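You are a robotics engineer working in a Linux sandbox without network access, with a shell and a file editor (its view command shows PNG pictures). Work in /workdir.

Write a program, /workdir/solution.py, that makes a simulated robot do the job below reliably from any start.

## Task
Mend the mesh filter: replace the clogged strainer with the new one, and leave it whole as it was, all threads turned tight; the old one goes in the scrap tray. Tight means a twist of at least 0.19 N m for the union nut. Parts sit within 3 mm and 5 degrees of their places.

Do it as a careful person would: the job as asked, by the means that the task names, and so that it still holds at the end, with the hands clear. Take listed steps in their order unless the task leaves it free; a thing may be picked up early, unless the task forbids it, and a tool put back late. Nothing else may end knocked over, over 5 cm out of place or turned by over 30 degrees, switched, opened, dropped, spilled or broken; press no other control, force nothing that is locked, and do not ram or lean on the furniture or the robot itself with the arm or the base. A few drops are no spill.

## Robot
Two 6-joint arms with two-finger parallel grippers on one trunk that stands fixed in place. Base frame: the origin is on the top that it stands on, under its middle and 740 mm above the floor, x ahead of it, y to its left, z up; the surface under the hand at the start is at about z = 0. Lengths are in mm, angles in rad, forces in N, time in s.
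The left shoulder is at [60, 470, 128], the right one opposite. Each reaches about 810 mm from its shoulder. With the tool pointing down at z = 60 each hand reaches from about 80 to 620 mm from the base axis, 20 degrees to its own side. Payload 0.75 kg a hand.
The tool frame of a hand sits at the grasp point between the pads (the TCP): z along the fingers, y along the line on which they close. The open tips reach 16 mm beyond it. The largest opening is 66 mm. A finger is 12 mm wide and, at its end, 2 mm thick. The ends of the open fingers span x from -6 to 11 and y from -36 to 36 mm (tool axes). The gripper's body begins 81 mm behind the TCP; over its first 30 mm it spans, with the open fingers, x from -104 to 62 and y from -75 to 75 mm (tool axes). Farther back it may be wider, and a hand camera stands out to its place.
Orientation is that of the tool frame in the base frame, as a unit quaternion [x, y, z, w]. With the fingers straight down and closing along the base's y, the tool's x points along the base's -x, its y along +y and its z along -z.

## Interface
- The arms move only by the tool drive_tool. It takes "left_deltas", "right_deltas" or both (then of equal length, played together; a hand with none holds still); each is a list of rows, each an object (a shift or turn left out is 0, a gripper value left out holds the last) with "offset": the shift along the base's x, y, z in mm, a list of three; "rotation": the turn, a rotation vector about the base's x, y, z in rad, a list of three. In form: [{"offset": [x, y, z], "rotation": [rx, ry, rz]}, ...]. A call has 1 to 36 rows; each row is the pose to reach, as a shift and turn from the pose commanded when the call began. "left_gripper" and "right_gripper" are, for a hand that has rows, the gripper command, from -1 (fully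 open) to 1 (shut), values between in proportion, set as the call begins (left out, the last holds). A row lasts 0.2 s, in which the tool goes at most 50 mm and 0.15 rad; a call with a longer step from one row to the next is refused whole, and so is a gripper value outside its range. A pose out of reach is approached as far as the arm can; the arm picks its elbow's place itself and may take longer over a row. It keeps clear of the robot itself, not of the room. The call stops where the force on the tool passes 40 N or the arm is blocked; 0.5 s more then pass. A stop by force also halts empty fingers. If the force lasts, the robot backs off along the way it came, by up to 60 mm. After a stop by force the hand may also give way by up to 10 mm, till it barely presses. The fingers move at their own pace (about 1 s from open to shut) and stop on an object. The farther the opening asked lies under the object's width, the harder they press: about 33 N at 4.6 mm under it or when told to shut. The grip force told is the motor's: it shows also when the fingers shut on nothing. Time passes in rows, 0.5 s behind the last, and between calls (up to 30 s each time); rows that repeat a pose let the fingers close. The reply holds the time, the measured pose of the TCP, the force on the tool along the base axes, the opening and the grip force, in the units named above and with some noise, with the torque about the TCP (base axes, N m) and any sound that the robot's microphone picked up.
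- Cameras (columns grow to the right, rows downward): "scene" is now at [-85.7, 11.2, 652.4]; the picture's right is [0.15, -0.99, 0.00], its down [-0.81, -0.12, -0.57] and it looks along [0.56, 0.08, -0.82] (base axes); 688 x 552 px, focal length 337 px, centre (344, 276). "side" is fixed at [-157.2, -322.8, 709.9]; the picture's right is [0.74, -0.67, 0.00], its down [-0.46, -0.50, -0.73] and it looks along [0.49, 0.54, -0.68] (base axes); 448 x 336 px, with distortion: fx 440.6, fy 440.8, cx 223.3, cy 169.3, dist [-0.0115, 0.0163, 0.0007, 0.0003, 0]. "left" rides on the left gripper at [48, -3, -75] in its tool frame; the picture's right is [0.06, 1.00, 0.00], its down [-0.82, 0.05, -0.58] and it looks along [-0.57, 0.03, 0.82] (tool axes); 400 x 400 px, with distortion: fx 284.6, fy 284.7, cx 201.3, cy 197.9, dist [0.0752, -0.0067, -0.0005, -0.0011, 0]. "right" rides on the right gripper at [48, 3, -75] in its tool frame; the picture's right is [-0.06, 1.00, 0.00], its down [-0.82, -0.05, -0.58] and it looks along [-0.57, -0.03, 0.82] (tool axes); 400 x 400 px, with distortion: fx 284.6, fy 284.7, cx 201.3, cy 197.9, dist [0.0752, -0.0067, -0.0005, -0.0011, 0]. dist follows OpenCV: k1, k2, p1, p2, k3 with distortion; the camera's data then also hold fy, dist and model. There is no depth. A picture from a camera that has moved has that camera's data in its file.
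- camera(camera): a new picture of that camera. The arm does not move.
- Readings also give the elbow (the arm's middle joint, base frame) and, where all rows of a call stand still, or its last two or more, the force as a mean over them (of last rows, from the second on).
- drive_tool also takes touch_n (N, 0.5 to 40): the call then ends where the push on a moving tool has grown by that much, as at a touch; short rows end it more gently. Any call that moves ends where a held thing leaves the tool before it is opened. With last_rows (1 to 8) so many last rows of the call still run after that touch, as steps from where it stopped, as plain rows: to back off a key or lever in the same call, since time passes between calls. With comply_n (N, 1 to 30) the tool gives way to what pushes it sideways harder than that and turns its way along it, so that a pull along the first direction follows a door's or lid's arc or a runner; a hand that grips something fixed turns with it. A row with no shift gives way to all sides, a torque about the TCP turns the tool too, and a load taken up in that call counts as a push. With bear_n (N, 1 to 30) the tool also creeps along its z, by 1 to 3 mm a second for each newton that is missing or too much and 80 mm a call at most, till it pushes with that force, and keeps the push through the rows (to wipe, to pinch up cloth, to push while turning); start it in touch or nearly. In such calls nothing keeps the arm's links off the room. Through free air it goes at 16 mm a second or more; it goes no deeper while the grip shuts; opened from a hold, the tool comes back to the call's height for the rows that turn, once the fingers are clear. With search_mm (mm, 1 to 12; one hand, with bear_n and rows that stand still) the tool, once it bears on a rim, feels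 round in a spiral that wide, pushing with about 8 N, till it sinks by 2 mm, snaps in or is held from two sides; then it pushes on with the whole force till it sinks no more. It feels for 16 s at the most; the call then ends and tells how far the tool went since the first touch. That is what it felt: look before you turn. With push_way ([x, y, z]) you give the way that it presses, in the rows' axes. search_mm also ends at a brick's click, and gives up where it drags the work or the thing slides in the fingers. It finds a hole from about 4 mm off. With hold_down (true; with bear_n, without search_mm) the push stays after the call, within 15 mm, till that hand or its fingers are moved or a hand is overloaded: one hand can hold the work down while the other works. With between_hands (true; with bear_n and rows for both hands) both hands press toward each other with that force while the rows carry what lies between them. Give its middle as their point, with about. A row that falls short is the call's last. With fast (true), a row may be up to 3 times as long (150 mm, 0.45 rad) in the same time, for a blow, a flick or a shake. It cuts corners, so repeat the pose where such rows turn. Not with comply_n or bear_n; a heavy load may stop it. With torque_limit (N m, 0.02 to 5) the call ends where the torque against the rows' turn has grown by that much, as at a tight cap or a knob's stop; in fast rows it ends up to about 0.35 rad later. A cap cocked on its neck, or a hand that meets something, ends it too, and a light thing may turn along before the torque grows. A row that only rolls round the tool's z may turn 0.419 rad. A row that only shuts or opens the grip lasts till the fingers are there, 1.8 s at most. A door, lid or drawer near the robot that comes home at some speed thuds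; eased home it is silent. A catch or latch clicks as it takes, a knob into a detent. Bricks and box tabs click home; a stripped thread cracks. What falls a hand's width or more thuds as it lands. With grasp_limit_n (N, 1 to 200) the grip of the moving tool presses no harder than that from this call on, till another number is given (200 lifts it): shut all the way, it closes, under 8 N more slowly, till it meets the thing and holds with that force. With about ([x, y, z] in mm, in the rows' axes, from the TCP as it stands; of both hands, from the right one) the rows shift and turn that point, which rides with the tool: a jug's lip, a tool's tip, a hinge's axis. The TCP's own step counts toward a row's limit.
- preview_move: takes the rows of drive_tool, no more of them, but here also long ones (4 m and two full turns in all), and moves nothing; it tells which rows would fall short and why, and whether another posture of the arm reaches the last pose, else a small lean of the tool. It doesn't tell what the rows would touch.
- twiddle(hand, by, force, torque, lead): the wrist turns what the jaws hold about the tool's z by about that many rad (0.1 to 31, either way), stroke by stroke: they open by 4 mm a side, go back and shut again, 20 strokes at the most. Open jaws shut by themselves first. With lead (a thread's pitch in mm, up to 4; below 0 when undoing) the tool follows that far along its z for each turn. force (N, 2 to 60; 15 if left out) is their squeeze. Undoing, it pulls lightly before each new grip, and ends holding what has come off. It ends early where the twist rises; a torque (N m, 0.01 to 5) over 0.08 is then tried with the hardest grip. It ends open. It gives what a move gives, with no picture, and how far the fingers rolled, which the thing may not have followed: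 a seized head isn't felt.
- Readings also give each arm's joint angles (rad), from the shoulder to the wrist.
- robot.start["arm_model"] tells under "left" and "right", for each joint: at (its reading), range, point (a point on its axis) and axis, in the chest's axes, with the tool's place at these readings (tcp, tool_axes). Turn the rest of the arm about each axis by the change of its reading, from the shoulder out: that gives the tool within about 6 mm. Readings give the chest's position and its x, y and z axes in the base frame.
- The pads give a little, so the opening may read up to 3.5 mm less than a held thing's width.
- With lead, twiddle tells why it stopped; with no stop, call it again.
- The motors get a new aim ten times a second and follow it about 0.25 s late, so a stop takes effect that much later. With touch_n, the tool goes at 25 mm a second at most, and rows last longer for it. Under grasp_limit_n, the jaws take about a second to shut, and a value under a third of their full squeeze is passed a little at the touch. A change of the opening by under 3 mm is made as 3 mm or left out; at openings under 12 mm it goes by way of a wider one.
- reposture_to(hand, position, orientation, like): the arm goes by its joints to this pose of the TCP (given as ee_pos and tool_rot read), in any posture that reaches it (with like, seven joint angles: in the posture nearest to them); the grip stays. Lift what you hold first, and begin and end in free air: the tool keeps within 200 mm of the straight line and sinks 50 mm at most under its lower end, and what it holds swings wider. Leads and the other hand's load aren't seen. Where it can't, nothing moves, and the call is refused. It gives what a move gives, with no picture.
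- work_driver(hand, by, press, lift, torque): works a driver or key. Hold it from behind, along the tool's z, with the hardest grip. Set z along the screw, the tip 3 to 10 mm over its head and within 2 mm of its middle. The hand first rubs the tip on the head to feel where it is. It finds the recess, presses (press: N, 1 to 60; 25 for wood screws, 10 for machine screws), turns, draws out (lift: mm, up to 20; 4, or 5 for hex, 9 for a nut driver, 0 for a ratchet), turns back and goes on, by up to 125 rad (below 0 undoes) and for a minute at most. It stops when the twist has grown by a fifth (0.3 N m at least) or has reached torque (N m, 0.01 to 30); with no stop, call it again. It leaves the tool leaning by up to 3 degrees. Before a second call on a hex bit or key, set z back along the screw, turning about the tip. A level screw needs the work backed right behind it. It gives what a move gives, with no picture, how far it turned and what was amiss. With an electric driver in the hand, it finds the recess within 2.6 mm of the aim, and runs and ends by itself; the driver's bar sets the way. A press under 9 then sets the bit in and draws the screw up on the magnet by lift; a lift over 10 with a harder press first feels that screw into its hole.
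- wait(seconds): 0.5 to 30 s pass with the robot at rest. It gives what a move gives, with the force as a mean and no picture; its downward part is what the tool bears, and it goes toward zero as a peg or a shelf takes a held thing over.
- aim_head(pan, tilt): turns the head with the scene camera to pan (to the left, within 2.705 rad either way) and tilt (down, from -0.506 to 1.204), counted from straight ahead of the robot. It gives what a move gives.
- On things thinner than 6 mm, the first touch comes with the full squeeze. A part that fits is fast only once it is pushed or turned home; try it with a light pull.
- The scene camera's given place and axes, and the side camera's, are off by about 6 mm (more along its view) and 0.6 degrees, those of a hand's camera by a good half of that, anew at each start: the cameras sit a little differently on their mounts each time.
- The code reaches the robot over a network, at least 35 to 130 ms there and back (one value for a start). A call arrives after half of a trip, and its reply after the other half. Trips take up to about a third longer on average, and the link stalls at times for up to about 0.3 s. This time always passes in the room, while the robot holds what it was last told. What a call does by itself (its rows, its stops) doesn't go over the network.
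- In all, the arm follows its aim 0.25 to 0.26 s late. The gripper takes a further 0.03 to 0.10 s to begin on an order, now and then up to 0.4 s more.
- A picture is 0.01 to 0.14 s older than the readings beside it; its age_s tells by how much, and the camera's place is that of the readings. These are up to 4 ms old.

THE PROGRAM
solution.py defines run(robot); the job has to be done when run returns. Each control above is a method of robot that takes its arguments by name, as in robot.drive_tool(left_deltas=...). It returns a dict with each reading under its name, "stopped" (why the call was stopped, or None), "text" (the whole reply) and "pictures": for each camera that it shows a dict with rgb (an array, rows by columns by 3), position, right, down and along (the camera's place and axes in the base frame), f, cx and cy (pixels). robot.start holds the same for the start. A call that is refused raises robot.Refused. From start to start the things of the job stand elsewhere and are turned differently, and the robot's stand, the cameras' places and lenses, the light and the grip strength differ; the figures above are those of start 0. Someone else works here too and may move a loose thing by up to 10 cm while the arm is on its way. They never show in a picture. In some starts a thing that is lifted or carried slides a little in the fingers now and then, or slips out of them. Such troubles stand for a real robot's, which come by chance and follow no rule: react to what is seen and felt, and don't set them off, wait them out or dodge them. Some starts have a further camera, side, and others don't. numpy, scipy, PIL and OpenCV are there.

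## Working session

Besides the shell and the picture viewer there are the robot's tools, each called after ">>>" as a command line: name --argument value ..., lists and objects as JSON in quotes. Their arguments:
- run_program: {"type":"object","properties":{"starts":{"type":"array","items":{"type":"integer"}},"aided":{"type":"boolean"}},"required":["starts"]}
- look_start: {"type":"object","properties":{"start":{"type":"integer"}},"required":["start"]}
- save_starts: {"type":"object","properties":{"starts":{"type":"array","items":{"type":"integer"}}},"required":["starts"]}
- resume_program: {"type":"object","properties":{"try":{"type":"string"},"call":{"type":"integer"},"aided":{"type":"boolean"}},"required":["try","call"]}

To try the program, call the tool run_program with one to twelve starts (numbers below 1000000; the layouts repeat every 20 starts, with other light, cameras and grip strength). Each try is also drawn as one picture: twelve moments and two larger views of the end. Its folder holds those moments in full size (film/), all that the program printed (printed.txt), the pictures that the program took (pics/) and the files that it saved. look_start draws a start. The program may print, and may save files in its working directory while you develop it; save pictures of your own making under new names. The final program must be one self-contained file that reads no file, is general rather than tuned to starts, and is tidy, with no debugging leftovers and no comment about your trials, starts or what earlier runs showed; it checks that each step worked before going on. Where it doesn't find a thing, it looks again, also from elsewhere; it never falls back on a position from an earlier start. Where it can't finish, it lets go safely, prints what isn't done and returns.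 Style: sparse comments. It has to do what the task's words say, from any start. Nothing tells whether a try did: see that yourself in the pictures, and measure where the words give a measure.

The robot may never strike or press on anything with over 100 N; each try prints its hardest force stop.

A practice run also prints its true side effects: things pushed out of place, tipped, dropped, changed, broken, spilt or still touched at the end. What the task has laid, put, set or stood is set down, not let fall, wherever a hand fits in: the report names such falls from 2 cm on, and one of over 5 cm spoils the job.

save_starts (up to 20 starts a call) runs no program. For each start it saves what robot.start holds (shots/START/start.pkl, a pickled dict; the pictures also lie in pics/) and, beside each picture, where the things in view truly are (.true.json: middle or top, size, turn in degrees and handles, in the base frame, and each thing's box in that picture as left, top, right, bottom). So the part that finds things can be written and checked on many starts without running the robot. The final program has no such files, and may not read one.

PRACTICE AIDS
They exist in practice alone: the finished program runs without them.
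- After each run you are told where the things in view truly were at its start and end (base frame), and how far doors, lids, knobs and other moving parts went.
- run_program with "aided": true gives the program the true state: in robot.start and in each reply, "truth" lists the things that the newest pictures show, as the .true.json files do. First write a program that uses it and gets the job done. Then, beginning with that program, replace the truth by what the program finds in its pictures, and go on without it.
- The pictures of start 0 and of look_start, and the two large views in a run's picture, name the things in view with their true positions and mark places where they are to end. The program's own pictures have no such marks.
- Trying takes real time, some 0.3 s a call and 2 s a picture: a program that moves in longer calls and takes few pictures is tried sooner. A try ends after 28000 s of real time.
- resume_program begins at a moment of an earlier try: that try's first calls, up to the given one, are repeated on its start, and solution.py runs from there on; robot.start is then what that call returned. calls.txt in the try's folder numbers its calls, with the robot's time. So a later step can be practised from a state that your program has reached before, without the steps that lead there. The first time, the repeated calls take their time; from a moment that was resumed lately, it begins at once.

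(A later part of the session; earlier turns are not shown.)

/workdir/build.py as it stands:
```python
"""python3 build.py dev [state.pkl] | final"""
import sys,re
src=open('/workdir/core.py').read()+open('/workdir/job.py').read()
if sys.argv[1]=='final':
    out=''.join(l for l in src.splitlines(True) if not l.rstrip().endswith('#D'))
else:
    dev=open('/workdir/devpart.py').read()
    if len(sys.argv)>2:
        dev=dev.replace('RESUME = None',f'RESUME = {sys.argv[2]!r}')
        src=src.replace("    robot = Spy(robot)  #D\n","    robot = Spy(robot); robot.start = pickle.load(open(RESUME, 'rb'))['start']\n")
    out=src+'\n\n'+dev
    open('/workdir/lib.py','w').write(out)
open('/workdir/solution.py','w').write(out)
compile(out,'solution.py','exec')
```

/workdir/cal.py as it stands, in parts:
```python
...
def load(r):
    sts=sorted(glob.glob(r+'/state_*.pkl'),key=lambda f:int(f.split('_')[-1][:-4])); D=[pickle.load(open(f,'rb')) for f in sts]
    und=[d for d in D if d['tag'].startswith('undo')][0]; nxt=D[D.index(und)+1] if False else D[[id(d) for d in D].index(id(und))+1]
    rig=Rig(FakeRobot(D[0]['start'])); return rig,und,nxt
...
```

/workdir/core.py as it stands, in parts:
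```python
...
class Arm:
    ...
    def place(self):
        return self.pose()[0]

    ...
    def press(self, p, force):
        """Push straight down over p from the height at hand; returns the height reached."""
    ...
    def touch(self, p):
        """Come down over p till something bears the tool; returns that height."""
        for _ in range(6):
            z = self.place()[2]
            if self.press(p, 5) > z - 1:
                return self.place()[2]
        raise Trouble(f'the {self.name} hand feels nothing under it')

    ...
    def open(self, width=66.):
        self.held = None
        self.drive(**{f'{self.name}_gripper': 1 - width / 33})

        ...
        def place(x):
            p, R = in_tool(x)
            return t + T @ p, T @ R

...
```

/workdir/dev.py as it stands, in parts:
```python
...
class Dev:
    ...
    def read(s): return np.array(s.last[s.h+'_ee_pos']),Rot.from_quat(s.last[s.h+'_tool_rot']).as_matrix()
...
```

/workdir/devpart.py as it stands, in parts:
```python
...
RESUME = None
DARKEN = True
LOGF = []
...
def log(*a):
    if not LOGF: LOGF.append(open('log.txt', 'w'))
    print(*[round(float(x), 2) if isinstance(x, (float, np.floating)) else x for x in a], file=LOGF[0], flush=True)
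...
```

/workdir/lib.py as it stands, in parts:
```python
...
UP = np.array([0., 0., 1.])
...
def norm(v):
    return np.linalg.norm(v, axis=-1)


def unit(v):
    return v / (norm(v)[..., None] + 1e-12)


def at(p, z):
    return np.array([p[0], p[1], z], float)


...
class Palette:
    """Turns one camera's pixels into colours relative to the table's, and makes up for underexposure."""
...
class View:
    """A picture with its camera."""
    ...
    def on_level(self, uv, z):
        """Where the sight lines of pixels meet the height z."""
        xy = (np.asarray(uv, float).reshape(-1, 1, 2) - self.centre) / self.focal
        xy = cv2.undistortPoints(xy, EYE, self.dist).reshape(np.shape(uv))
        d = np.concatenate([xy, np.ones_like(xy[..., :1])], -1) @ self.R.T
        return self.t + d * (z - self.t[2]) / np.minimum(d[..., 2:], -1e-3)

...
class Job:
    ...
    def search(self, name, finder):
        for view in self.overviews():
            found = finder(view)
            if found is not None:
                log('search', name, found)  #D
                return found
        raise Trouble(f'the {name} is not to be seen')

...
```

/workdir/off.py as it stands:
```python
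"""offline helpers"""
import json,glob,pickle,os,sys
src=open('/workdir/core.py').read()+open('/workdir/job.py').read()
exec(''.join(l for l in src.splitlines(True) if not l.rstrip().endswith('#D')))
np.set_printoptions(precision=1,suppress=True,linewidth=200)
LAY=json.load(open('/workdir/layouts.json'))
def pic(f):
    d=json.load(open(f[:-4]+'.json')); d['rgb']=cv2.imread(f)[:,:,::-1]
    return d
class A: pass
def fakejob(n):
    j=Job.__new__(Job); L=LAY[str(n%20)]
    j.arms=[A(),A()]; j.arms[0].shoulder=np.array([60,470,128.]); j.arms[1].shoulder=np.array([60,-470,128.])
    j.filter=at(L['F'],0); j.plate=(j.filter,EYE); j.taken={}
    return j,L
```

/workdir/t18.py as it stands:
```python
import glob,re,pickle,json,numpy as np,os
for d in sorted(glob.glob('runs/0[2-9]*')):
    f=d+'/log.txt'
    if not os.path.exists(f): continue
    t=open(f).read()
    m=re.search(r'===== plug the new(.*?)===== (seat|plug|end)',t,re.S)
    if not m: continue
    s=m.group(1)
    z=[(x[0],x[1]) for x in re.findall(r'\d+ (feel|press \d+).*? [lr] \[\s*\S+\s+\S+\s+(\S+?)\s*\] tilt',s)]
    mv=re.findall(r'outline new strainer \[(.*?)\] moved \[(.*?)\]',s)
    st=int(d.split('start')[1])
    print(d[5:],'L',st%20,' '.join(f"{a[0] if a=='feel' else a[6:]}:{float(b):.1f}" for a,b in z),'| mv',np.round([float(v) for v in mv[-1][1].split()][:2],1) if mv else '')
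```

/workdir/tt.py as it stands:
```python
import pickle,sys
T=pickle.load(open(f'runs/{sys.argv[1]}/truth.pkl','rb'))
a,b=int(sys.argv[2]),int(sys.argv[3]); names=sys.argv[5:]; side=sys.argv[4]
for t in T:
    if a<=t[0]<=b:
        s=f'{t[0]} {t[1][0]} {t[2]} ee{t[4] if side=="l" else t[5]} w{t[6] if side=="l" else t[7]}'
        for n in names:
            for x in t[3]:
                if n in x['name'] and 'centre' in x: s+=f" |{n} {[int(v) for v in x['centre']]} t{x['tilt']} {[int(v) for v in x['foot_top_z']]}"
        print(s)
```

```bash
cd /workdir && python3 tt.py 039_start1091 276 303 r plug new | grep -v ' c None' | cut -c1-200; sed -n 286,300p runs/039_start1091/calls.txt
```

```text
276 d 320.2 ee[415.5, -196.1, 87.9] w18.6 |plug [419, -203, 67] t1 [54, 80] |new [419, -202, 31] t0 [0, 62]
277 d 321.2 ee[416.2, -196.1, 88.0] w12.6 |plug [419, -203, 67] t1 [54, 80] |new [419, -202, 31] t0 [0, 62]
278 d 323.1 ee[415.9, -194.9, 103.4] w12.6 |plug [418, -202, 82] t1 [69, 94] |new [419, -201, 46] t1 [15, 77]
279 d 325.7 ee[416.0, -195.2, 235.5] w12.6 |plug [417, -201, 214] t1 [201, 227] |new [418, -201, 178] t1 [147, 210]
280 d 330.0 ee[320.8, 56.1, 234.7] w12.6 |plug [325, 48, 213] t1 [200, 225] |new [325, 48, 177] t0 [146, 208]
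281 d 331.8 ee[321.7, 58.7, 175.3] w12.6 |plug [327, 50, 153] t0 [140, 166] |new [327, 50, 117] t1 [86, 149]
282 d 334.4 ee[321.3, 57.0, 170.4] w12.6 |plug [326, 48, 148] t0 [136, 161] |new [326, 48, 112] t1 [81, 144]
283 d 336.9 ee[321.4, 57.3, 172.5] w12.6 |plug [327, 49, 150] t1 [137, 163] |new [327, 49, 114] t0 [83, 146]
284 d 339.5 ee[322.4, 56.6, 176.6] w12.6 |plug [328, 48, 154] t1 [142, 167] |new [328, 48, 119] t0 [87, 150]
285 d 340.6 ee[322.8, 57.3, 166.6] w12.6 |plug [328, 49, 144] t1 [131, 157] |new [329, 49, 109] t0 [77, 140]
290 d 341.8 ee[323.5, 59.3, 167.4] w12.6 |plug [329, 51, 145] t1 [132, 158] |new [329, 51, 109] t0 [78, 140]
291 d 343.4 ee[323.3, 59.2, 160.2] w12.6 |plug [329, 50, 138] t1 [125, 151] |new [329, 51, 102] t0 [71, 133]
292 d 344.3 ee[321.3, 58.1, 161.0] w12.6 |plug [327, 49, 138] t1 [126, 151] |new [327, 50, 103] t0 [72, 134]
293 d 345.9 ee[322.6, 57.2, 151.0] w12.6 |plug [328, 49, 129] t1 [116, 142] |new [328, 49, 93] t0 [62, 124]
294 d 347.1 ee[320.9, 57.2, 160.8] w12.6 |plug [326, 49, 138] t1 [125, 151] |new [327, 49, 102] t1 [71, 134]
295 d 348.6 ee[322.1, 57.5, 151.4] w12.6 |plug [328, 49, 129] t1 [116, 142] |new [328, 50, 93] t1 [62, 125]
296 d 349.8 ee[322.2, 57.4, 164.0] w12.6 |plug [328, 49, 142] t1 [129, 154] |new [328, 49, 106] t0 [75, 137]
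297 d 351.3 ee[322.2, 57.7, 153.9] w12.6 |plug [328, 49, 132] t1 [119, 144] |new [328, 50, 96] t0 [65, 127]
298 d 352.7 ee[322.9, 57.3, 148.1] w12.6 |plug [328, 49, 126] t1 [113, 139] |new [329, 49, 90] t1 [59, 121]
299 d 353.8 ee[322.2, 55.7, 140.3] w12.6 |plug [328, 47, 118] t2 [105, 131] |new [329, 49, 83] t3 [51, 114]
300 d 355.0 ee[322.2, 55.4, 139.3] w12.6 |plug [328, 47, 117] t2 [104, 131] |new [329, 49, 82] t3 [50, 113]
301 d 356.1 ee[321.9, 55.0, 139.0] w12.6 |plug [328, 46, 117] t3 [104, 131] |new [329, 48, 82] t3 [50, 113]
302 d 357.3 ee[322.6, 56.2, 139.2] w12.6 |plug [328, 48, 117] t3 [104, 130] |new [330, 49, 82] t3 [50, 113]
303 d 358.2 ee[323.3, 57.5, 138.8] w30.6 |plug [330, 50, 117] t0 [104, 129] |new [330, 50, 81] t0 [50, 112]
286 340.6 s camera
287 340.7 s camera
288 340.8 s camera
289 340.8 s camera
290 341.8 s drive_tool
291 343.4 s drive_tool
292 344.3 s drive_tool
293 345.9 s drive_tool
294 347.1 s drive_tool
295 348.6 s drive_tool
296 349.8 s drive_tool
297 351.3 s drive_tool
298 352.7 s drive_tool
299 353.8 s drive_tool
300 355.0 s drive_tool
```

```bash
cd /workdir && python3 - <<'E'
s=open('core.py').read()
s=s.replace("""        for _ in range(6):
            z = self.place()[2]
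            if self.press(p, 5) > z - 1:
""","""        for _ in range(8):
            z = self.place()[2]
            if self.press(p, 2) > z - 1 and self.press(p, 5) > z - 1.5:
""")
open('core.py','w').write(s)
E
sed -i 's/^DARKEN = True/DARKEN = False/' devpart.py && python3 build.py dev
```

```text
(no output)
```

>>> run_program --starts '[1057,1091,1004,1010,1011,1038,1019,1003,1037,1026,1020,1035]' --aided true

```text
start 1057: the program ran to its end; ended at 484 s after 304 calls; force stops 0; side effects: none; picture: runs/040_start1057/film.png
truly, at the start (base frame, mm): new strainer middle [246.0, -28.0, 31.0], turned 64.0 degrees; swirl plug middle [180.0, -100.0, 117.0], turned -90.0 degrees; filter bowl middle [180.0, -100.0, 103.0], turned -90.0 degrees; light guard sleeve middle [180.0, -100.0, 99.0], turned -90.0 degrees; union nut middle [180.0, -100.0, 57.0], turned -90.0 degrees; sieve scrap top [148.0, 149.0, 4.0], turned -81.0 degrees; filter leaflet middle [480.0, -120.0, 133.0], turned -90.0 degrees; scrap tray middle [148.0, 149.0, 15.0], turned -81.0 degrees
truly, at the end (base frame, mm): new strainer middle [180.0, -100.0, 81.0], turned 67.0 degrees; swirl plug middle [180.0, -100.0, 117.0], turned -94.0 degrees; filter bowl middle [179.0, -100.0, 103.0], turned -85.0 degrees; light guard sleeve middle [180.0, -100.0, 99.0], turned 174.0 degrees; union nut middle [180.0, -100.0, 57.0], turned 174.0 degrees; clogged strainer middle [151.0, 147.0, 17.0], turned -165.0 degrees; sieve scrap top [148.0, 149.0, 4.0], turned -81.0 degrees; filter leaflet middle [480.0, -120.0, 133.0], turned -90.0 degrees; scrap tray middle [148.0, 149.0, 15.0], turned -81.0 degrees

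start 1091: the program ran to its end; ended at 493 s after 312 calls; force stops 0; side effects: none; picture: runs/040_start1091/film.png
truly, at the start (base frame, mm): new strainer middle [418.0, -203.0, 31.0], turned -58.0 degrees; swirl plug middle [330.0, 50.0, 117.0], turned -90.0 degrees; filter bowl middle [330.0, 50.0, 103.0], turned -90.0 degrees; light guard sleeve middle [330.0, 50.0, 99.0], turned -90.0 degrees; union nut middle [330.0, 50.0, 57.0], turned -90.0 degrees; sieve scrap top [208.0, 317.0, 4.0], turned -123.0 degrees; scrap tray middle [208.0, 317.0, 15.0], turned -123.0 degrees; filter leaflet middle [561.0, 61.0, 133.0], turned -88.0 degrees
truly, at the end (base frame, mm): new strainer middle [330.0, 50.0, 81.0], turned -30.0 degrees; swirl plug middle [330.0, 50.0, 117.0], turned -85.0 degrees; filter bowl middle [330.0, 50.0, 103.0], turned -51.0 degrees; light guard sleeve middle [330.0, 50.0, 99.0], turned -155.0 degrees; union nut middle [330.0, 50.0, 57.0], turned -158.0 degrees; clogged strainer middle [211.0, 315.0, 17.0], turned -136.0 degrees; sieve scrap top [208.0, 318.0, 4.0], turned -123.0 degrees; scrap tray middle [208.0, 318.0, 15.0], turned -123.0 degrees; filter leaflet middle [561.0, 61.0, 133.0], turned -88.0 degrees

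start 1004: the program ran to its end; ended at 508 s after 311 calls; force stops 0; side effects: none; picture: runs/040_start1004/film.png
truly, at the start (base frame, mm): new strainer middle [411.0, -202.0, 31.0], turned 175.0 degrees; swirl plug middle [330.0, 0.0, 117.0], turned -90.0 degrees; filter bowl middle [330.0, 0.0, 103.0], turned -90.0 degrees; light guard sleeve middle [330.0, 0.0, 99.0], turned -90.0 degrees; union nut middle [330.0, 0.0, 57.0], turned -90.0 degrees; sieve scrap top [266.0, 201.0, 4.0], turned -110.0 degrees; scrap tray middle [266.0, 201.0, 15.0], turned -110.0 degrees; filter leaflet middle [557.0, 110.0, 133.0], turned -76.0 degrees
truly, at the end (base frame, mm): new strainer middle [330.0, 0.0, 81.0], turned -160.0 degrees; swirl plug middle [330.0, 0.0, 117.0], turned -87.0 degrees; filter bowl middle [330.0, 0.0, 103.0], turned -87.0 degrees; light guard sleeve middle [330.0, 0.0, 99.0], turned 63.0 degrees; union nut middle [330.0, 0.0, 57.0], turned 64.0 degrees; clogged strainer middle [266.0, 202.0, 17.0], turned -143.0 degrees; sieve scrap top [266.0, 201.0, 4.0], turned -110.0 degrees; scrap tray middle [266.0, 201.0, 15.0], turned -110.0 degrees; filter leaflet middle [557.0, 110.0, 133.0], turned -76.0 degrees

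start 1010: the program ran to its end; ended at 539 s after 326 calls; force stops 0; side effects: none; picture: runs/040_start1010/film.png
truly, at the start (base frame, mm): new strainer middle [405.0, -282.0, 31.0], turned 105.0 degrees; swirl plug middle [330.0, -50.0, 117.0], turned -90.0 degrees; filter bowl middle [330.0, -50.0, 103.0], turned -90.0 degrees; light guard sleeve middle [330.0, -50.0, 99.0], turned -90.0 degrees; union nut middle [330.0, -50.0, 57.0], turned -90.0 degrees; sieve scrap top [367.0, 175.0, 4.0], turned -93.0 degrees; scrap tray middle [367.0, 175.0, 15.0], turned -93.0 degrees; filter leaflet middle [584.0, -58.0, 133.0], turned -100.0 degrees
truly, at the end (base frame, mm): new strainer middle [330.0, -50.0, 81.0], turned 137.0 degrees; swirl plug middle [330.0, -50.0, 117.0], turned -86.0 degrees; filter bowl middle [330.0, -50.0, 103.0], turned -88.0 degrees; light guard sleeve middle [331.0, -50.0, 99.0], turned -159.0 degrees; union nut middle [330.0, -50.0, 57.0], turned -160.0 degrees; clogged strainer middle [361.0, 172.0, 17.0], turned 46.0 degrees; sieve scrap top [368.0, 176.0, 4.0], turned -93.0 degrees; scrap tray middle [368.0, 176.0, 15.0], turned -93.0 degrees

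start 1011: the program ran to its end; ended at 601 s after 363 calls; force stops 0; side effects: none; picture: runs/040_start1011/film.png
truly, at the start (base frame, mm): new strainer middle [418.0, -204.0, 31.0], turned -58.0 degrees; swirl plug middle [330.0, 50.0, 117.0], turned -90.0 degrees; filter bowl middle [330.0, 50.0, 103.0], turned -90.0 degrees; light guard sleeve middle [330.0, 50.0, 99.0], turned -90.0 degrees; union nut middle [330.0, 50.0, 57.0], turned -90.0 degrees; sieve scrap top [208.0, 317.0, 4.0], turned -123.0 degrees; scrap tray middle [208.0, 317.0, 15.0], turned -123.0 degrees; filter leaflet middle [562.0, 61.0, 133.0], turned -88.0 degrees
truly, at the end (base frame, mm): new strainer middle [330.0, 50.0, 81.0], turned -30.0 degrees; swirl plug middle [330.0, 50.0, 117.0], turned -85.0 degrees; filter bowl middle [330.0, 50.0, 103.0], turned -141.0 degrees; light guard sleeve middle [330.0, 50.0, 99.0], turned -150.0 degrees; union nut middle [330.0, 50.0, 57.0], turned -165.0 degrees; clogged strainer middle [205.0, 309.0, 17.0], turned 44.0 degrees; sieve scrap top [208.0, 317.0, 4.0], turned -123.0 degrees; scrap tray middle [208.0, 317.0, 15.0], turned -123.0 degrees
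Trouble (find the parts): the left hand does not see the filter well.

start 1038: the program ran to its end; ended at 562 s after 343 calls; force stops 0; side effects: none; picture: runs/040_start1038/film.png
truly, at the start (base frame, mm): new strainer middle [315.0, -85.0, 31.0], turned -152.0 degrees; swirl plug middle [330.0, 50.0, 117.0], turned -90.0 degrees; filter bowl middle [330.0, 50.0, 103.0], turned -90.0 degrees; light guard sleeve middle [330.0, 50.0, 99.0], turned -90.0 degrees; union nut middle [330.0, 50.0, 57.0], turned -90.0 degrees; sieve scrap top [403.0, 301.0, 4.0], turned -91.0 degrees; scrap tray middle [403.0, 301.0, 15.0], turned -91.0 degrees; filter leaflet middle [562.0, -46.0, 133.0], turned -100.0 degrees
truly, at the end (base frame, mm): new strainer middle [330.0, 50.0, 81.0], turned -149.0 degrees; swirl plug middle [330.0, 50.0, 117.0], turned -90.0 degrees; filter bowl middle [330.0, 51.0, 103.0], turned 154.0 degrees; light guard sleeve middle [330.0, 50.0, 99.0], turned -170.0 degrees; union nut middle [330.0, 50.0, 57.0], turned -164.0 degrees; clogged strainer middle [405.0, 303.0, 17.0], turned -116.0 degrees; sieve scrap top [403.0, 301.0, 4.0], turned -91.0 degrees; scrap tray middle [403.0, 301.0, 15.0], turned -91.0 degrees

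start 1019: the program ran to its end; ended at 492 s after 315 calls; force stops 0; side effects: none; picture: runs/040_start1019/film.png
truly, at the start (base frame, mm): new strainer middle [251.0, -251.0, 31.0], turned 76.0 degrees; swirl plug middle [280.0, -100.0, 117.0], turned -90.0 degrees; filter bowl middle [280.0, -100.0, 103.0], turned -90.0 degrees; light guard sleeve middle [280.0, -100.0, 99.0], turned -90.0 degrees; union nut middle [280.0, -100.0, 57.0], turned -90.0 degrees; sieve scrap top [274.0, 147.0, 4.0], turned -94.0 degrees; scrap tray middle [274.0, 147.0, 15.0], turned -94.0 degrees; filter leaflet middle [463.0, -78.0, 133.0], turned -86.0 degrees
truly, at the end (base frame, mm): new strainer middle [280.0, -100.0, 81.0], turned 86.0 degrees; swirl plug middle [280.0, -101.0, 117.0], turned -89.0 degrees; filter bowl middle [280.0, -100.0, 103.0], turned -56.0 degrees; light guard sleeve middle [280.0, -100.0, 99.0], turned -162.0 degrees; union nut middle [280.0, -100.0, 57.0], turned -163.0 degrees; clogged strainer middle [286.0, 149.0, 17.0], turned -147.0 degrees; sieve scrap top [274.0, 147.0, 4.0], turned -94.0 degrees; scrap tray middle [274.0, 147.0, 15.0], turned -94.0 degrees; filter leaflet middle [463.0, -78.0, 133.0], turned -86.0 degrees

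start 1003: the program ran to its end; ended at 506 s after 305 calls; force stops 0; side effects: none; picture: runs/040_start1003/film.png
truly, at the start (base frame, mm): new strainer middle [392.0, -83.0, 31.0], turned -17.0 degrees; swirl plug middle [280.0, -150.0, 117.0], turned -90.0 degrees; filter bowl middle [280.0, -150.0, 103.0], turned -90.0 degrees; light guard sleeve middle [280.0, -150.0, 99.0], turned -90.0 degrees; union nut middle [280.0, -150.0, 57.0], turned -90.0 degrees; clogged strainer middle [280.0, -150.0, 81.0], turned -90.0 degrees; sieve scrap top [158.0, 96.0, 4.0], turned -107.0 degrees; filter leaflet middle [559.0, -234.0, 133.0], turned -101.0 degrees; scrap tray middle [158.0, 96.0, 15.0], turned -107.0 degrees
truly, at the end (base frame, mm): new strainer middle [280.0, -150.0, 81.0], turned -11.0 degrees; swirl plug middle [280.0, -150.0, 117.0], turned -89.0 degrees; filter bowl middle [280.0, -150.0, 103.0], turned -61.0 degrees; light guard sleeve middle [280.0, -150.0, 99.0], turned -173.0 degrees; union nut middle [280.0, -150.0, 57.0], turned -172.0 degrees; clogged strainer middle [164.0, 96.0, 17.0], turned -164.0 degrees; sieve scrap top [163.0, 97.0, 4.0], turned -107.0 degrees; filter leaflet middle [559.0, -234.0, 133.0], turned -101.0 degrees; scrap tray middle [163.0, 97.0, 15.0], turned -107.0 degrees

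start 1037: the program ran to its end; ended at 506 s after 320 calls; force stops 0; side effects: none; picture: runs/040_start1037/film.png
truly, at the start (base frame, mm): new strainer middle [246.0, -28.0, 31.0], turned 64.0 degrees; swirl plug middle [180.0, -100.0, 117.0], turned -90.0 degrees; filter bowl middle [180.0, -100.0, 103.0], turned -90.0 degrees; light guard sleeve middle [180.0, -100.0, 99.0], turned -90.0 degrees; union nut middle [180.0, -100.0, 57.0], turned -90.0 degrees; sieve scrap top [148.0, 149.0, 4.0], turned -81.0 degrees; filter leaflet middle [480.0, -120.0, 133.0], turned -90.0 degrees
truly, at the end (base frame, mm): new strainer middle [180.0, -100.0, 81.0], turned 67.0 degrees; swirl plug middle [180.0, -100.0, 117.0], turned -93.0 degrees; filter bowl middle [180.0, -100.0, 103.0], turned -70.0 degrees; light guard sleeve middle [180.0, -100.0, 99.0], turned -176.0 degrees; union nut middle [180.0, -100.0, 57.0], turned -180.0 degrees; clogged strainer middle [147.0, 146.0, 17.0], turned 15.0 degrees; sieve scrap top [148.0, 149.0, 4.0], turned -81.0 degrees; filter leaflet middle [480.0, -120.0, 133.0], turned -90.0 degrees; scrap tray middle [148.0, 149.0, 15.0], turned -81.0 degrees

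start 1026: the program ran to its end; ended at 525 s after 321 calls; force stops 0; side effects: none; picture: runs/040_start1026/film.png
truly, at the start (base frame, mm): new strainer middle [177.0, -134.0, 31.0], turned -177.0 degrees; swirl plug middle [330.0, -50.0, 117.0], turned -90.0 degrees; filter bowl middle [330.0, -50.0, 103.0], turned -90.0 degrees; light guard sleeve middle [330.0, -50.0, 99.0], turned -90.0 degrees; union nut middle [330.0, -50.0, 57.0], turned -90.0 degrees; sieve scrap top [252.0, 170.0, 4.0], turned -95.0 degrees; scrap tray middle [252.0, 170.0, 15.0], turned -95.0 degrees; filter leaflet middle [540.0, 84.0, 133.0], turned -87.0 degrees
truly, at the end (base frame, mm): new strainer middle [330.0, -50.0, 81.0], turned 168.0 degrees; swirl plug middle [330.0, -51.0, 117.0], turned -91.0 degrees; filter bowl middle [329.0, -50.0, 103.0], turned 40.0 degrees; light guard sleeve middle [330.0, -50.0, 99.0], turned 45.0 degrees; union nut middle [330.0, -50.0, 57.0], turned 47.0 degrees; clogged strainer middle [242.0, 160.0, 17.0], turned 33.0 degrees; sieve scrap top [252.0, 170.0, 4.0], turned -95.0 degrees; scrap tray middle [252.0, 170.0, 15.0], turned -95.0 degrees; filter leaflet middle [540.0, 84.0, 133.0], turned -87.0 degrees

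start 1020: the program ran to its end; ended at 532 s after 306 calls; force stops 0; side effects: none; picture: runs/040_start1020/film.png
truly, at the start (base frame, mm): new strainer middle [319.0, -149.0, 31.0], turned -41.0 degrees; swirl plug middle [330.0, 0.0, 117.0], turned -90.0 degrees; filter bowl middle [330.0, 0.0, 103.0], turned -90.0 degrees; light guard sleeve middle [330.0, 0.0, 99.0], turned -90.0 degrees; union nut middle [330.0, 0.0, 57.0], turned -90.0 degrees; sieve scrap top [289.0, 256.0, 4.0], turned -100.0 degrees; scrap tray middle [289.0, 256.0, 15.0], turned -100.0 degrees; filter leaflet middle [535.0, 89.0, 133.0], turned -89.0 degrees
truly, at the end (base frame, mm): new strainer middle [330.0, 0.0, 81.0], turned -30.0 degrees; swirl plug middle [330.0, 0.0, 117.0], turned -87.0 degrees; filter bowl middle [329.0, 0.0, 103.0], turned -118.0 degrees; light guard sleeve middle [330.0, 0.0, 99.0], turned 174.0 degrees; union nut middle [330.0, 0.0, 57.0], turned 177.0 degrees; clogged strainer middle [290.0, 264.0, 17.0], turned -134.0 degrees; sieve scrap top [289.0, 256.0, 4.0], turned -100.0 degrees; scrap tray middle [289.0, 256.0, 15.0], turned -100.0 degrees; filter leaflet middle [535.0, 89.0, 133.0], turned -89.0 degrees

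start 1035: the program ran to its end; ended at 493 s after 309 calls; force stops 0; side effects: none; picture: runs/040_start1035/film.png
truly, at the start (base frame, mm): new strainer middle [268.0, -228.0, 31.0], turned 137.0 degrees; swirl plug middle [230.0, -100.0, 117.0], turned -90.0 degrees; filter bowl middle [230.0, -100.0, 103.0], turned -90.0 degrees; light guard sleeve middle [230.0, -100.0, 99.0], turned -90.0 degrees; union nut middle [230.0, -100.0, 57.0], turned -90.0 degrees; sieve scrap top [181.0, 115.0, 4.0], turned -123.0 degrees; filter leaflet middle [483.0, -40.0, 133.0], turned -97.0 degrees
truly, at the end (base frame, mm): new strainer middle [230.0, -100.0, 81.0], turned 153.0 degrees; swirl plug middle [230.0, -101.0, 117.0], turned -80.0 degrees; filter bowl middle [230.0, -100.0, 103.0], turned -40.0 degrees; light guard sleeve middle [230.0, -100.0, 99.0], turned -162.0 degrees; union nut middle [230.0, -100.0, 57.0], turned -162.0 degrees; clogged strainer middle [184.0, 111.0, 17.0], turned -162.0 degrees; sieve scrap top [181.0, 114.0, 4.0], turned -123.0 degrees; scrap tray middle [181.0, 114.0, 15.0], turned -123.0 degrees; filter leaflet middle [483.0, -40.0, 133.0], turned -97.0 degrees
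```

```bash
cd /workdir && python3 t18.py | grep '^040' | cut -c1-220; awk '/===== find/,/===== undo/' runs/040_start1011/log.txt | cut -c1-150 | head -120; grep -c . runs/040_*/printed.txt
```

```text
040_start1003 L 3 2:65.4 2:63.7 2:61.7 2:61.2 5:61.2 f:57.6 6:56.6 10:53.5 15:53.2 19:53.1 22:53.0 0:53.0 | mv [0.2 0.3]
040_start1004 L 4 2:65.5 2:62.5 2:61.4 2:61.4 5:61.1 f:58.6 6:58.1 10:55.9 15:53.6 19:52.9 22:52.7 0:53.1 | mv [0.9 0.4]
040_start1010 L 10 2:62.4 2:61.9 5:61.8 f:59.5 6:57.2 10:55.2 15:53.8 19:53.2 22:52.1 0:52.0 | mv [0.2 0. ]
040_start1011 L 11 2:64.2 2:62.7 2:62.9 5:62.6 f:60.7 6:60.3 10:57.2 15:56.0 19:54.6 22:54.3 0:54.5 | mv [-0.1 -0.2]
040_start1019 L 19 2:63.2 2:61.1 2:61.4 5:61.1 f:58.8 6:57.4 10:55.5 15:54.0 19:53.1 22:52.7 0:52.7 | mv [0.5 0.1]
040_start1020 L 0 2:61.9 2:62.0 5:61.6 f:58.2 6:55.3 10:54.1 15:53.8 19:53.7 22:53.6 0:54.0 | mv [0.2 0.2]
040_start1026 L 6 2:61.2 2:61.7 5:61.4 f:58.2 6:56.1 10:54.0 15:53.9 19:53.6 22:53.6 0:53.6 | mv [0.1 0.7]
040_start1035 L 15 2:63.7 2:62.2 2:62.1 5:61.8 f:60.0 6:58.9 10:56.8 15:54.5 19:53.5 22:53.0 0:53.2 | mv [0.  0.2]
040_start1037 L 17 2:64.4 2:61.7 2:60.4 2:60.5 5:60.4 f:58.6 6:57.9 10:55.8 15:53.2 19:52.7 22:52.1 0:52.1 | mv [0.  0.6]
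040_start1038 L 18 2:65.3 2:63.6 2:61.8 2:61.3 5:61.3 f:58.3 6:56.5 10:54.2 15:53.9 19:53.8 22:53.4 0:53.1 | mv [0.  0.6]
040_start1057 L 17 2:64.9 2:63.1 2:61.7 2:60.5 2:60.8 5:60.8 f:58.7 6:58.5 10:55.4 15:54.0 19:52.8 22:52.5 0:52.5 | mv [-0.3  0.4]
040_start1091 L 11 2:65.8 2:63.5 2:61.1 2:58.1 2:57.8 5:57.7 f:55.3 6:54.0 10:51.6 15:49.9 19:49.4 22:49.0 0:49.2 | mv [3.1 2.2]
===== find the parts call 0 time 0.0 real 0
search filter (array([354.96,  49.98,   0.  ]), array([[ 1.,  0.,  0.],
       [-0.,  1.,  0.],
       [ 0.,  0.,  1.]]))
   tray [231.94 316.49   0.  ] 1.0
search tray [231.94 316.49   0.  ]
   strainer [ 444.96 -206.02    0.  ] 1.0
search new strainer [ 444.96 -206.02    0.  ]
   fingers 68 0.94
   plate 102 0.95 [26.99 -9.32 -6.29]
   fingers 67 0.93
   plate 82 0.86 [3.6  0.94 0.15]
   fingers 59 0.82
   plate 90 0.98 [-2.04  0.26 -0.32]
   plate 111 0.96 [0.49 0.19 1.11]
   plate 97 0.95 [ 0.5  -0.21 -0.39]
   fingers 68 0.94
   plate 96 0.94 [ 1.3  -0.4  -0.22]
   fingers 66 0.92
   plate 109 0.96 [-0.34  0.82  1.01]
   fingers 59 0.82
   plate 90 0.98 [-0.42 -0.51 -0.37]
   plate 82 0.86 [-1.98  0.61 -0.11]
   plate 101 0.94 [ 0.36 -0.28 -0.28]
   fingers 68 0.94
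   plate 96 0.94 [ 1.19 -0.32  0.03]
   fingers 66 0.92
   plate 109 0.96 [-0.37  0.74  0.96]
   fingers 59 0.82
   plate 90 0.98 [-0.33 -0.49 -0.34]
   plate 82 0.86 [-2.23  0.55 -0.25]
   plate 101 0.94 [ 0.37 -0.27 -0.25]
   fingers 65 0.88
   plate 53 0.68 [-15.49  -5.13  15.08]
   fingers 65 0.88
   plate 15 0.13 [-4.02 12.39 -7.14]
   fingers 58 0.78
   plate 21 0.17 [-2.17  2.32 -2.2 ]
   fingers 40 0.54
   plate 22 0.19 [ 11.49 -16.2   17.99]
   fingers 66 0.89
   plate 42 0.46 [2.22 6.45 7.65]
   fingers 64 0.86
   plate 7 0.09 [ 9.13 -8.3  11.  ]
   fingers 55 0.74
   plate 11 0.1 [-5.36 18.48 -6.51]
   fingers 65 0.88
   plate 56 0.57 [0.47 6.69 7.26]
   fingers 65 0.88
   plate 51 0.68 [ -4.14 -10.21  -5.53]
   fingers 65 0.88
   plate 50 0.68 [-1.07 -1.46 -0.06]
TROUBLE Traceback (most recent call last):
  File "solution.py", line 1222, in run
    step()
    ~~~~^^
  File "solution.py", line 1036, in survey
    self.calibrate(self.turner)
    ~~~~~~~~~~~~~~^^^^^^^^^^^^^
  File "solution.py", line 850, in calibrate
    raise Trouble(f'the {arm.name} hand does not see the filter well')
<run_path>.Trouble: the left hand does not see the filter well

34 end r [ 326.25 -401.37  243.88] tilt [0.02 0.  ] F [0.6 1.6 0. ] Tz -0.03 w 66.0
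34 end l [289.7  112.11 187.87] tilt [-0.04  0.01] F [-4.7  5.8 -3.9] Tz 0.03 w 66.0
      true new strainer [418.0, -204.0, 31.0] yaw -58.0 tilt 0 [0.0, 62.0]
      true swirl plug [330.0, 50.0, 117.0] yaw -90.0 tilt 0 [104.0, 129.0]
      true filter bowl [330.0, 50.0, 103.0] yaw -90.0 tilt 0 [50.0, 156.0]
      true light guard sleeve [330.0, 50.0, 99.0] yaw -90.0 tilt 0 [66.0, 132.0]
      true union nut [330.0, 50.0, 57.0] yaw -90.0 tilt 0 [48.0, 66.0]
      true sieve scrap None yaw -123.0 tilt None None
      true filter leaflet [562.0, 61.0, 133.0] yaw -88.0 tilt 0 [0.0, 265.0]
      true scrap tray [208.0, 317.0, 15.0] yaw -123.0 tilt 0 [0.0, 30.0]
===== find the parts call 35 time 70.0 real 52
search filter (array([355.  ,  49.95,   0.  ]), array([[ 1.,  0.,  0.],
       [-0.,  1.,  0.],
       [ 0.,  0.,  1.]]))
   tray [231.96 316.52   0.  ] 1.0
search tray [231.96 316.52   0.  ]
   strainer [ 443.   -206.05    0.  ] 1.0
search new strainer [ 443.   -206.05    0.  ]
   fingers 66 0.92
   plate 81 0.85 [ 12.85   4.6  -11.78]
   fingers 63 0.88
   plate 43 0.46 [-2.99 -8.16 -1.65]
   fingers 59 0.82
   plate 86 0.97 [7.27 1.82 6.35]
   fingers 65 0.9
   plate 89 0.74 [ 2.9  -2.73  3.61]
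   plate 85 0.78 [ 1.39 -5.1  -2.29]
   plate 79 0.8 [ 1.25 -5.39  0.38]
   plate 90 0.91 [1.53 0.06 0.95]
   plate 97 0.93 [ 0.07 -0.76 -0.31]
   fingers 67 0.93
   plate 99 0.94 [ 2.01 -2.04 -0.07]
   fingers 68 0.94
   plate 96 0.94 [-0.01  0.04  0.95]
   fingers 55 0.76
   plate 87 0.88 [-1.12  0.06 -0.41]
   plate 103 0.94 [ 0.18 -0.06 -0.13]
   plate 115 0.96 [-0.01 -0.01  0.52]
   plate 96 0.96 [-0.31 -0.08 -0.07]
   plate 102 0.94 [ 0.2  -0.3  -0.21]
   fingers 67 0.93
   plate 99 0.94 [ 1.12 -0.05 -0.13]
   fingers 68 0.94
   plate 95 0.93 [-0.09  0.19  0.76]
   fingers 53 0.74
   plate 87 0.88 [-1.06 -0.01 -0.45]
   plate 103 0.94 [ 0.19 -0.01 -0.05]
   plate 115 0.96 [-0.03  0.08  0.59]
   plate 96 0.96 [-0.3  -0.08 -0.04]
   plate 102 0.94 [ 0.22 -0.28 -0.2 ]
   fingers 74 0.97
   plate 41 0.6 [-16.28  -0.69  16.14]
   fingers 69 0.91
   plate 29 0.37 [17.69  4.09 -0.48]
   fingers 67 0.88
   plate 128 0.93 [29.43  1.53 -4.04]
   fingers 46 0.61
runs/040_start1003/printed.txt:0
runs/040_start1004/printed.txt:0
runs/040_start1010/printed.txt:0
runs/040_start1011/printed.txt:1
runs/040_start1019/printed.txt:0
runs/040_start1020/printed.txt:0
runs/040_start1026/printed.txt:0
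runs/040_start1035/printed.txt:0
runs/040_start1037/printed.txt:0
runs/040_start1038/printed.txt:0
runs/040_start1057/printed.txt:0
runs/040_start1091/printed.txt:0
```

```bash
cd /workdir && awk '/===== find/,/===== undo/' runs/040_start1011/log.txt | cut -c1-150 | tail -n +121; ls runs/040_start1011/pics | head -60 | tr '\n' ' '; cat mont.py; for d in runs/0[2-4]*; do grep -m1 'search filter' $d/log.txt 2>/dev/null | sed "s|^|$d |" ; done | python3 -c "
import sys,re,json,numpy as np
L=json.load(open('layouts.json'));E=[]
for l in sys.stdin:
    st=int(re.search(r'start(\d+)',l).group(1)); v=[float(x) for x in re.search(r'\[(.*?)\]',l).group(1).split(',')[:2]]
    E.append(np.array(v)-L[str(st%20)]['F'][:2])
E=np.array(E);print(len(E),E.mean(0),E.std(0));print(np.sort(E[:,0]).round());print(np.sort(E[:,1]).round())"
```

```text
   plate 89 0.98 [0.34 2.44 0.01]
   fingers 64 0.84
   plate 91 0.91 [-0.27 -0.67 -0.57]
   plate 85 0.96 [ 0.08 -0.14 -0.01]
   plate 100 0.86 [-0.38  0.25 -0.21]
   plate 101 0.94 [ 0.19 -0.04 -0.17]
   fingers 73 0.96
   plate 101 0.94 [ 0.65 -0.51  0.19]
   fingers 61 0.8
   plate 101 0.86 [-0.74  0.85 -0.65]
   fingers 72 0.95
   plate 85 0.96 [ 0.26 -0.39  0.65]
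   plate 91 0.91 [-0.11 -0.03 -0.14]
   plate 87 0.98 [-0.5   0.15 -0.01]
   plate 128 0.93 [-0.11 -0.25  0.64]
   fingers 73 0.96
   plate 101 0.94 [ 1.05 -0.29 -0.05]
   fingers 61 0.8
   plate 101 0.86 [-0.86  0.77 -0.59]
   fingers 72 0.95
   plate 85 0.96 [ 0.27 -0.38  0.66]
   plate 91 0.91 [-0.11 -0.01 -0.17]
   plate 87 0.98 [-0.5   0.16 -0.04]
   plate 128 0.93 [-0.12 -0.2   0.59]
===== undo the union nut call 73 time 142.7 real 105
000_left.json 000_left.png 000_right.json 000_right.png 000_scene.json 000_scene.png 000_side.json 000_side.png 007_scene.json 007_scene.png 008_scene.json 008_scene.png 009_scene.json 009_scene.png 011_right.json 011_right.png 014_right.json 014_right.png 017_right.json 017_right.png 020_right.json 020_right.png 022_right.json 022_right.png 026_left.json 026_left.png 029_left.json 029_left.png 032_left.json 032_left.png 035_left.json 035_left.png 037_left.json 037_left.png 040_left.json 040_left.png 042_left.json 042_left.png 045_left.json 045_left.png 046_scene.json 046_scene.png 049_scene.json 049_scene.png 050_scene.json 050_scene.png 051_scene.json 051_scene.png 053_right.json 053_right.png 056_right.json 056_right.png 059_right.json 059_right.png 062_right.json 062_right.png 064_right.json 064_right.png 067_right.json 067_right.png import sys, numpy as np, cv2
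def mont(files, cols, out, scale=1.0, labels=None):
    ims=[cv2.imread(f) if isinstance(f,str) else f for f in files]
    ims=[cv2.resize(i,None,fx=scale,fy=scale,interpolation=cv2.INTER_CUBIC if scale>1 else cv2.INTER_AREA) for i in ims]
    h=max(i.shape[0] for i in ims); w=max(i.shape[1] for i in ims)
    rows=(len(ims)+cols-1)//cols
    M=np.zeros((rows*h,cols*w,3),np.uint8)
    for k,i in enumerate(ims):
        r,c=divmod(k,cols); M[r*h:r*h+i.shape[0],c*w:c*w+i.shape[1]]=i
        lab=labels[k] if labels else (files[k].split('/')[-1] if isinstance(files[k],str) else str(k))
        cv2.putText(M,lab,(c*w+3,r*h+14),0,0.45,(0,255,255),1)
    cv2.imwrite(out,M)
if __name__=='__main__':
    mont(sys.argv[4:],int(sys.argv[2]),sys.argv[1],float(sys.argv[3]))
84 [ 4.81464286 -1.47452381] [14.01571809 16.3085787 ]
[-13. -13. -10. -10.  -7.  -7.  -6.  -6.  -6.  -5.  -4.  -4.  -3.  -2.
  -2.  -2.  -1.  -1.  -0.  -0.  -0.  -0.   0.   0.   1.   1.   1.   1.
   1.   1.   1.   2.   2.   2.   3.   3.   3.   3.   3.   3.   4.   4.
   4.   5.   5.   5.   5.   5.   6.   6.   6.   6.   6.   6.   6.   6.
   6.   6.   6.   7.   7.   7.   7.   8.   8.   8.   8.   8.   9.   9.
   9.   9.  10.  10.  10.  11.  12.  12.  14.  14.  15.  18.  25. 118.]
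[-140.  -11.  -10.  -10.  -10.  -10.   -8.   -8.   -8.   -7.   -7.   -7.
   -7.   -6.   -5.   -5.   -4.   -4.   -4.   -4.   -4.   -3.   -3.   -3.
   -3.   -3.   -3.   -3.   -3.   -3.   -3.   -2.   -2.   -2.   -1.   -1.
   -1.   -1.   -1.   -1.   -0.   -0.   -0.   -0.   -0.   -0.    0.    0.
    0.    1.    1.    1.    1.    2.    2.    2.    2.    2.    2.    3.
    3.    3.    3.    3.    4.    4.    4.    4.    4.    5.    5.    6.
    6.    6.    6.    8.    9.   12.   12.   13.   13.   15.   16.   16.]
```

```bash
cd /workdir && P=runs/040_start1011/pics && python3 mont.py v/m1.png 4 0.8 $P/026_left.png $P/029_left.png $P/032_left.png $P/035_left.png $P/037_left.png $P/011_right.png $P/053_right.png $P/056_right.png; ls $P | grep left | sed -n 18,30p | tr '\n' ' '
```

```text
045_left.png 076_left.json 076_left.png 078_left.json 078_left.png 081_left.json 081_left.png 084_left.json 084_left.png 086_left.json 086_left.png 088_left.json 088_left.png 
```

View /workdir/v/m1.png

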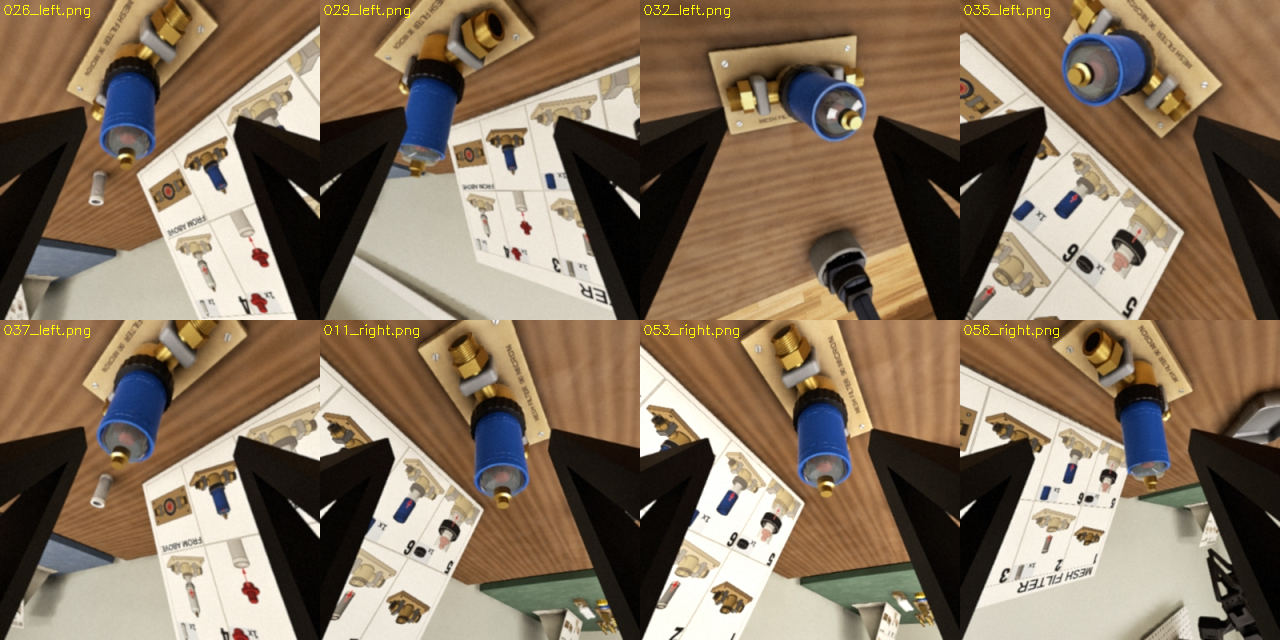

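```bash
cd /workdir && cat > t19.py <<'E'
from off import *
import re
out=[]
for d in sorted(glob.glob('runs/0[2-4]*')):
    if not os.path.exists(d+'/log.txt'): continue
    t=open(d+'/log.txt').read()
    m=re.search(r'search filter \(array\(\[(.*?)\]',t)
    if not m or 'darkened (\'' in t: continue
    F=np.array([float(x) for x in m.group(1).split(',')])
    st=int(d.split('start')[1]); T=at(LAY[str(st%20)]['F'],0)
    for cam in ('left','right'):
        fs=sorted(glob.glob(f'{d}/pics/*_{cam}.png'))
        if len(fs)<2: continue
        v=View(pic(fs[1]),Palette(pic(fs[0])))
        _,_,stats,c=cv2.connectedComponentsWithStats((v.blue>.1).astype(np.uint8))
        ks=1+np.argsort(-stats[1:,4])[:3]
        ps=[(v.on_level(c[k],85),stats[k,4]) for k in ks]
        near=[x for x in ps if norm((x[0]-F)[:2])<90]
        if not near: print('none',d,cam,ps); continue
        p=near[0][0]; a=unit(at(T-v.t,0))
        out.append([(p-T)@a,(p-T)@np.cross(UP,a),norm((p-F)[:2]),near[0][1],ps[0][1]!=near[0][1]])
        if out[-1][2]>35: print(d,cam,np.array(out[-1]))
o=np.array(out); print(len(o),o.mean(0),o.std(0),o.max(0),o.min(0))
E
python3 t19.py; for d in runs/0[2-4]*; do [ -f $d/log.txt ] && grep -m1 '   plate' $d/log.txt | awk '{printf "%s/%s ", $2,$3}'; done
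```

```text
runs/027_start401 left [ 58.8 189.2  55.7 473.    1. ]
145 [   3.1    3.3   15.  4053.5    0. ] [ 11.   17.3   7.8 382.7   0.1] [  58.8  189.2   55.7 4734.     1. ] [-16.9 -12.2   3.3 473.    0. ]
95/0.93 103/0.94 103/0.93 105/0.94 110/0.92 96/0.93 104/0.94 117/0.94 87/0.93 97/0.92 0/0.0 121/0.92 110/0.92 119/0.95 88/0.94 104/0.94 109/0.95 112/0.93 136/0.93 92/0.9 103/0.94 117/0.94 109/0.82 113/0.96 95/0.97 104/0.93 69/0.55 108/0.94 100/0.96 87/0.93 107/0.93 81/0.79 110/0.93 121/0.92 101/0.95 83/0.84 104/0.94 94/0.96 110/0.95 86/0.91 96/0.93 96/0.93 102/0.94 122/0.9 133/0.91 119/0.93 96/0.71 97/0.93 116/0.93 111/0.97 105/0.94 80/0.98 102/0.95 109/0.95 100/0.95 116/0.89 134/0.93 100/0.95 117/0.94 109/0.95 49/0.88 118/0.96 126/0.92 101/0.94 110/0.94 98/0.92 103/0.93 98/0.92 109/0.96 121/0.91 119/0.89 46/0.41 100/0.97 57/1.0 92/0.92 102/0.93 106/0.94 102/0.95 98/0.93 105/0.94 89/0.92 119/0.92 122/0.9 84/0.92 110/0.94 78/0.69 
```

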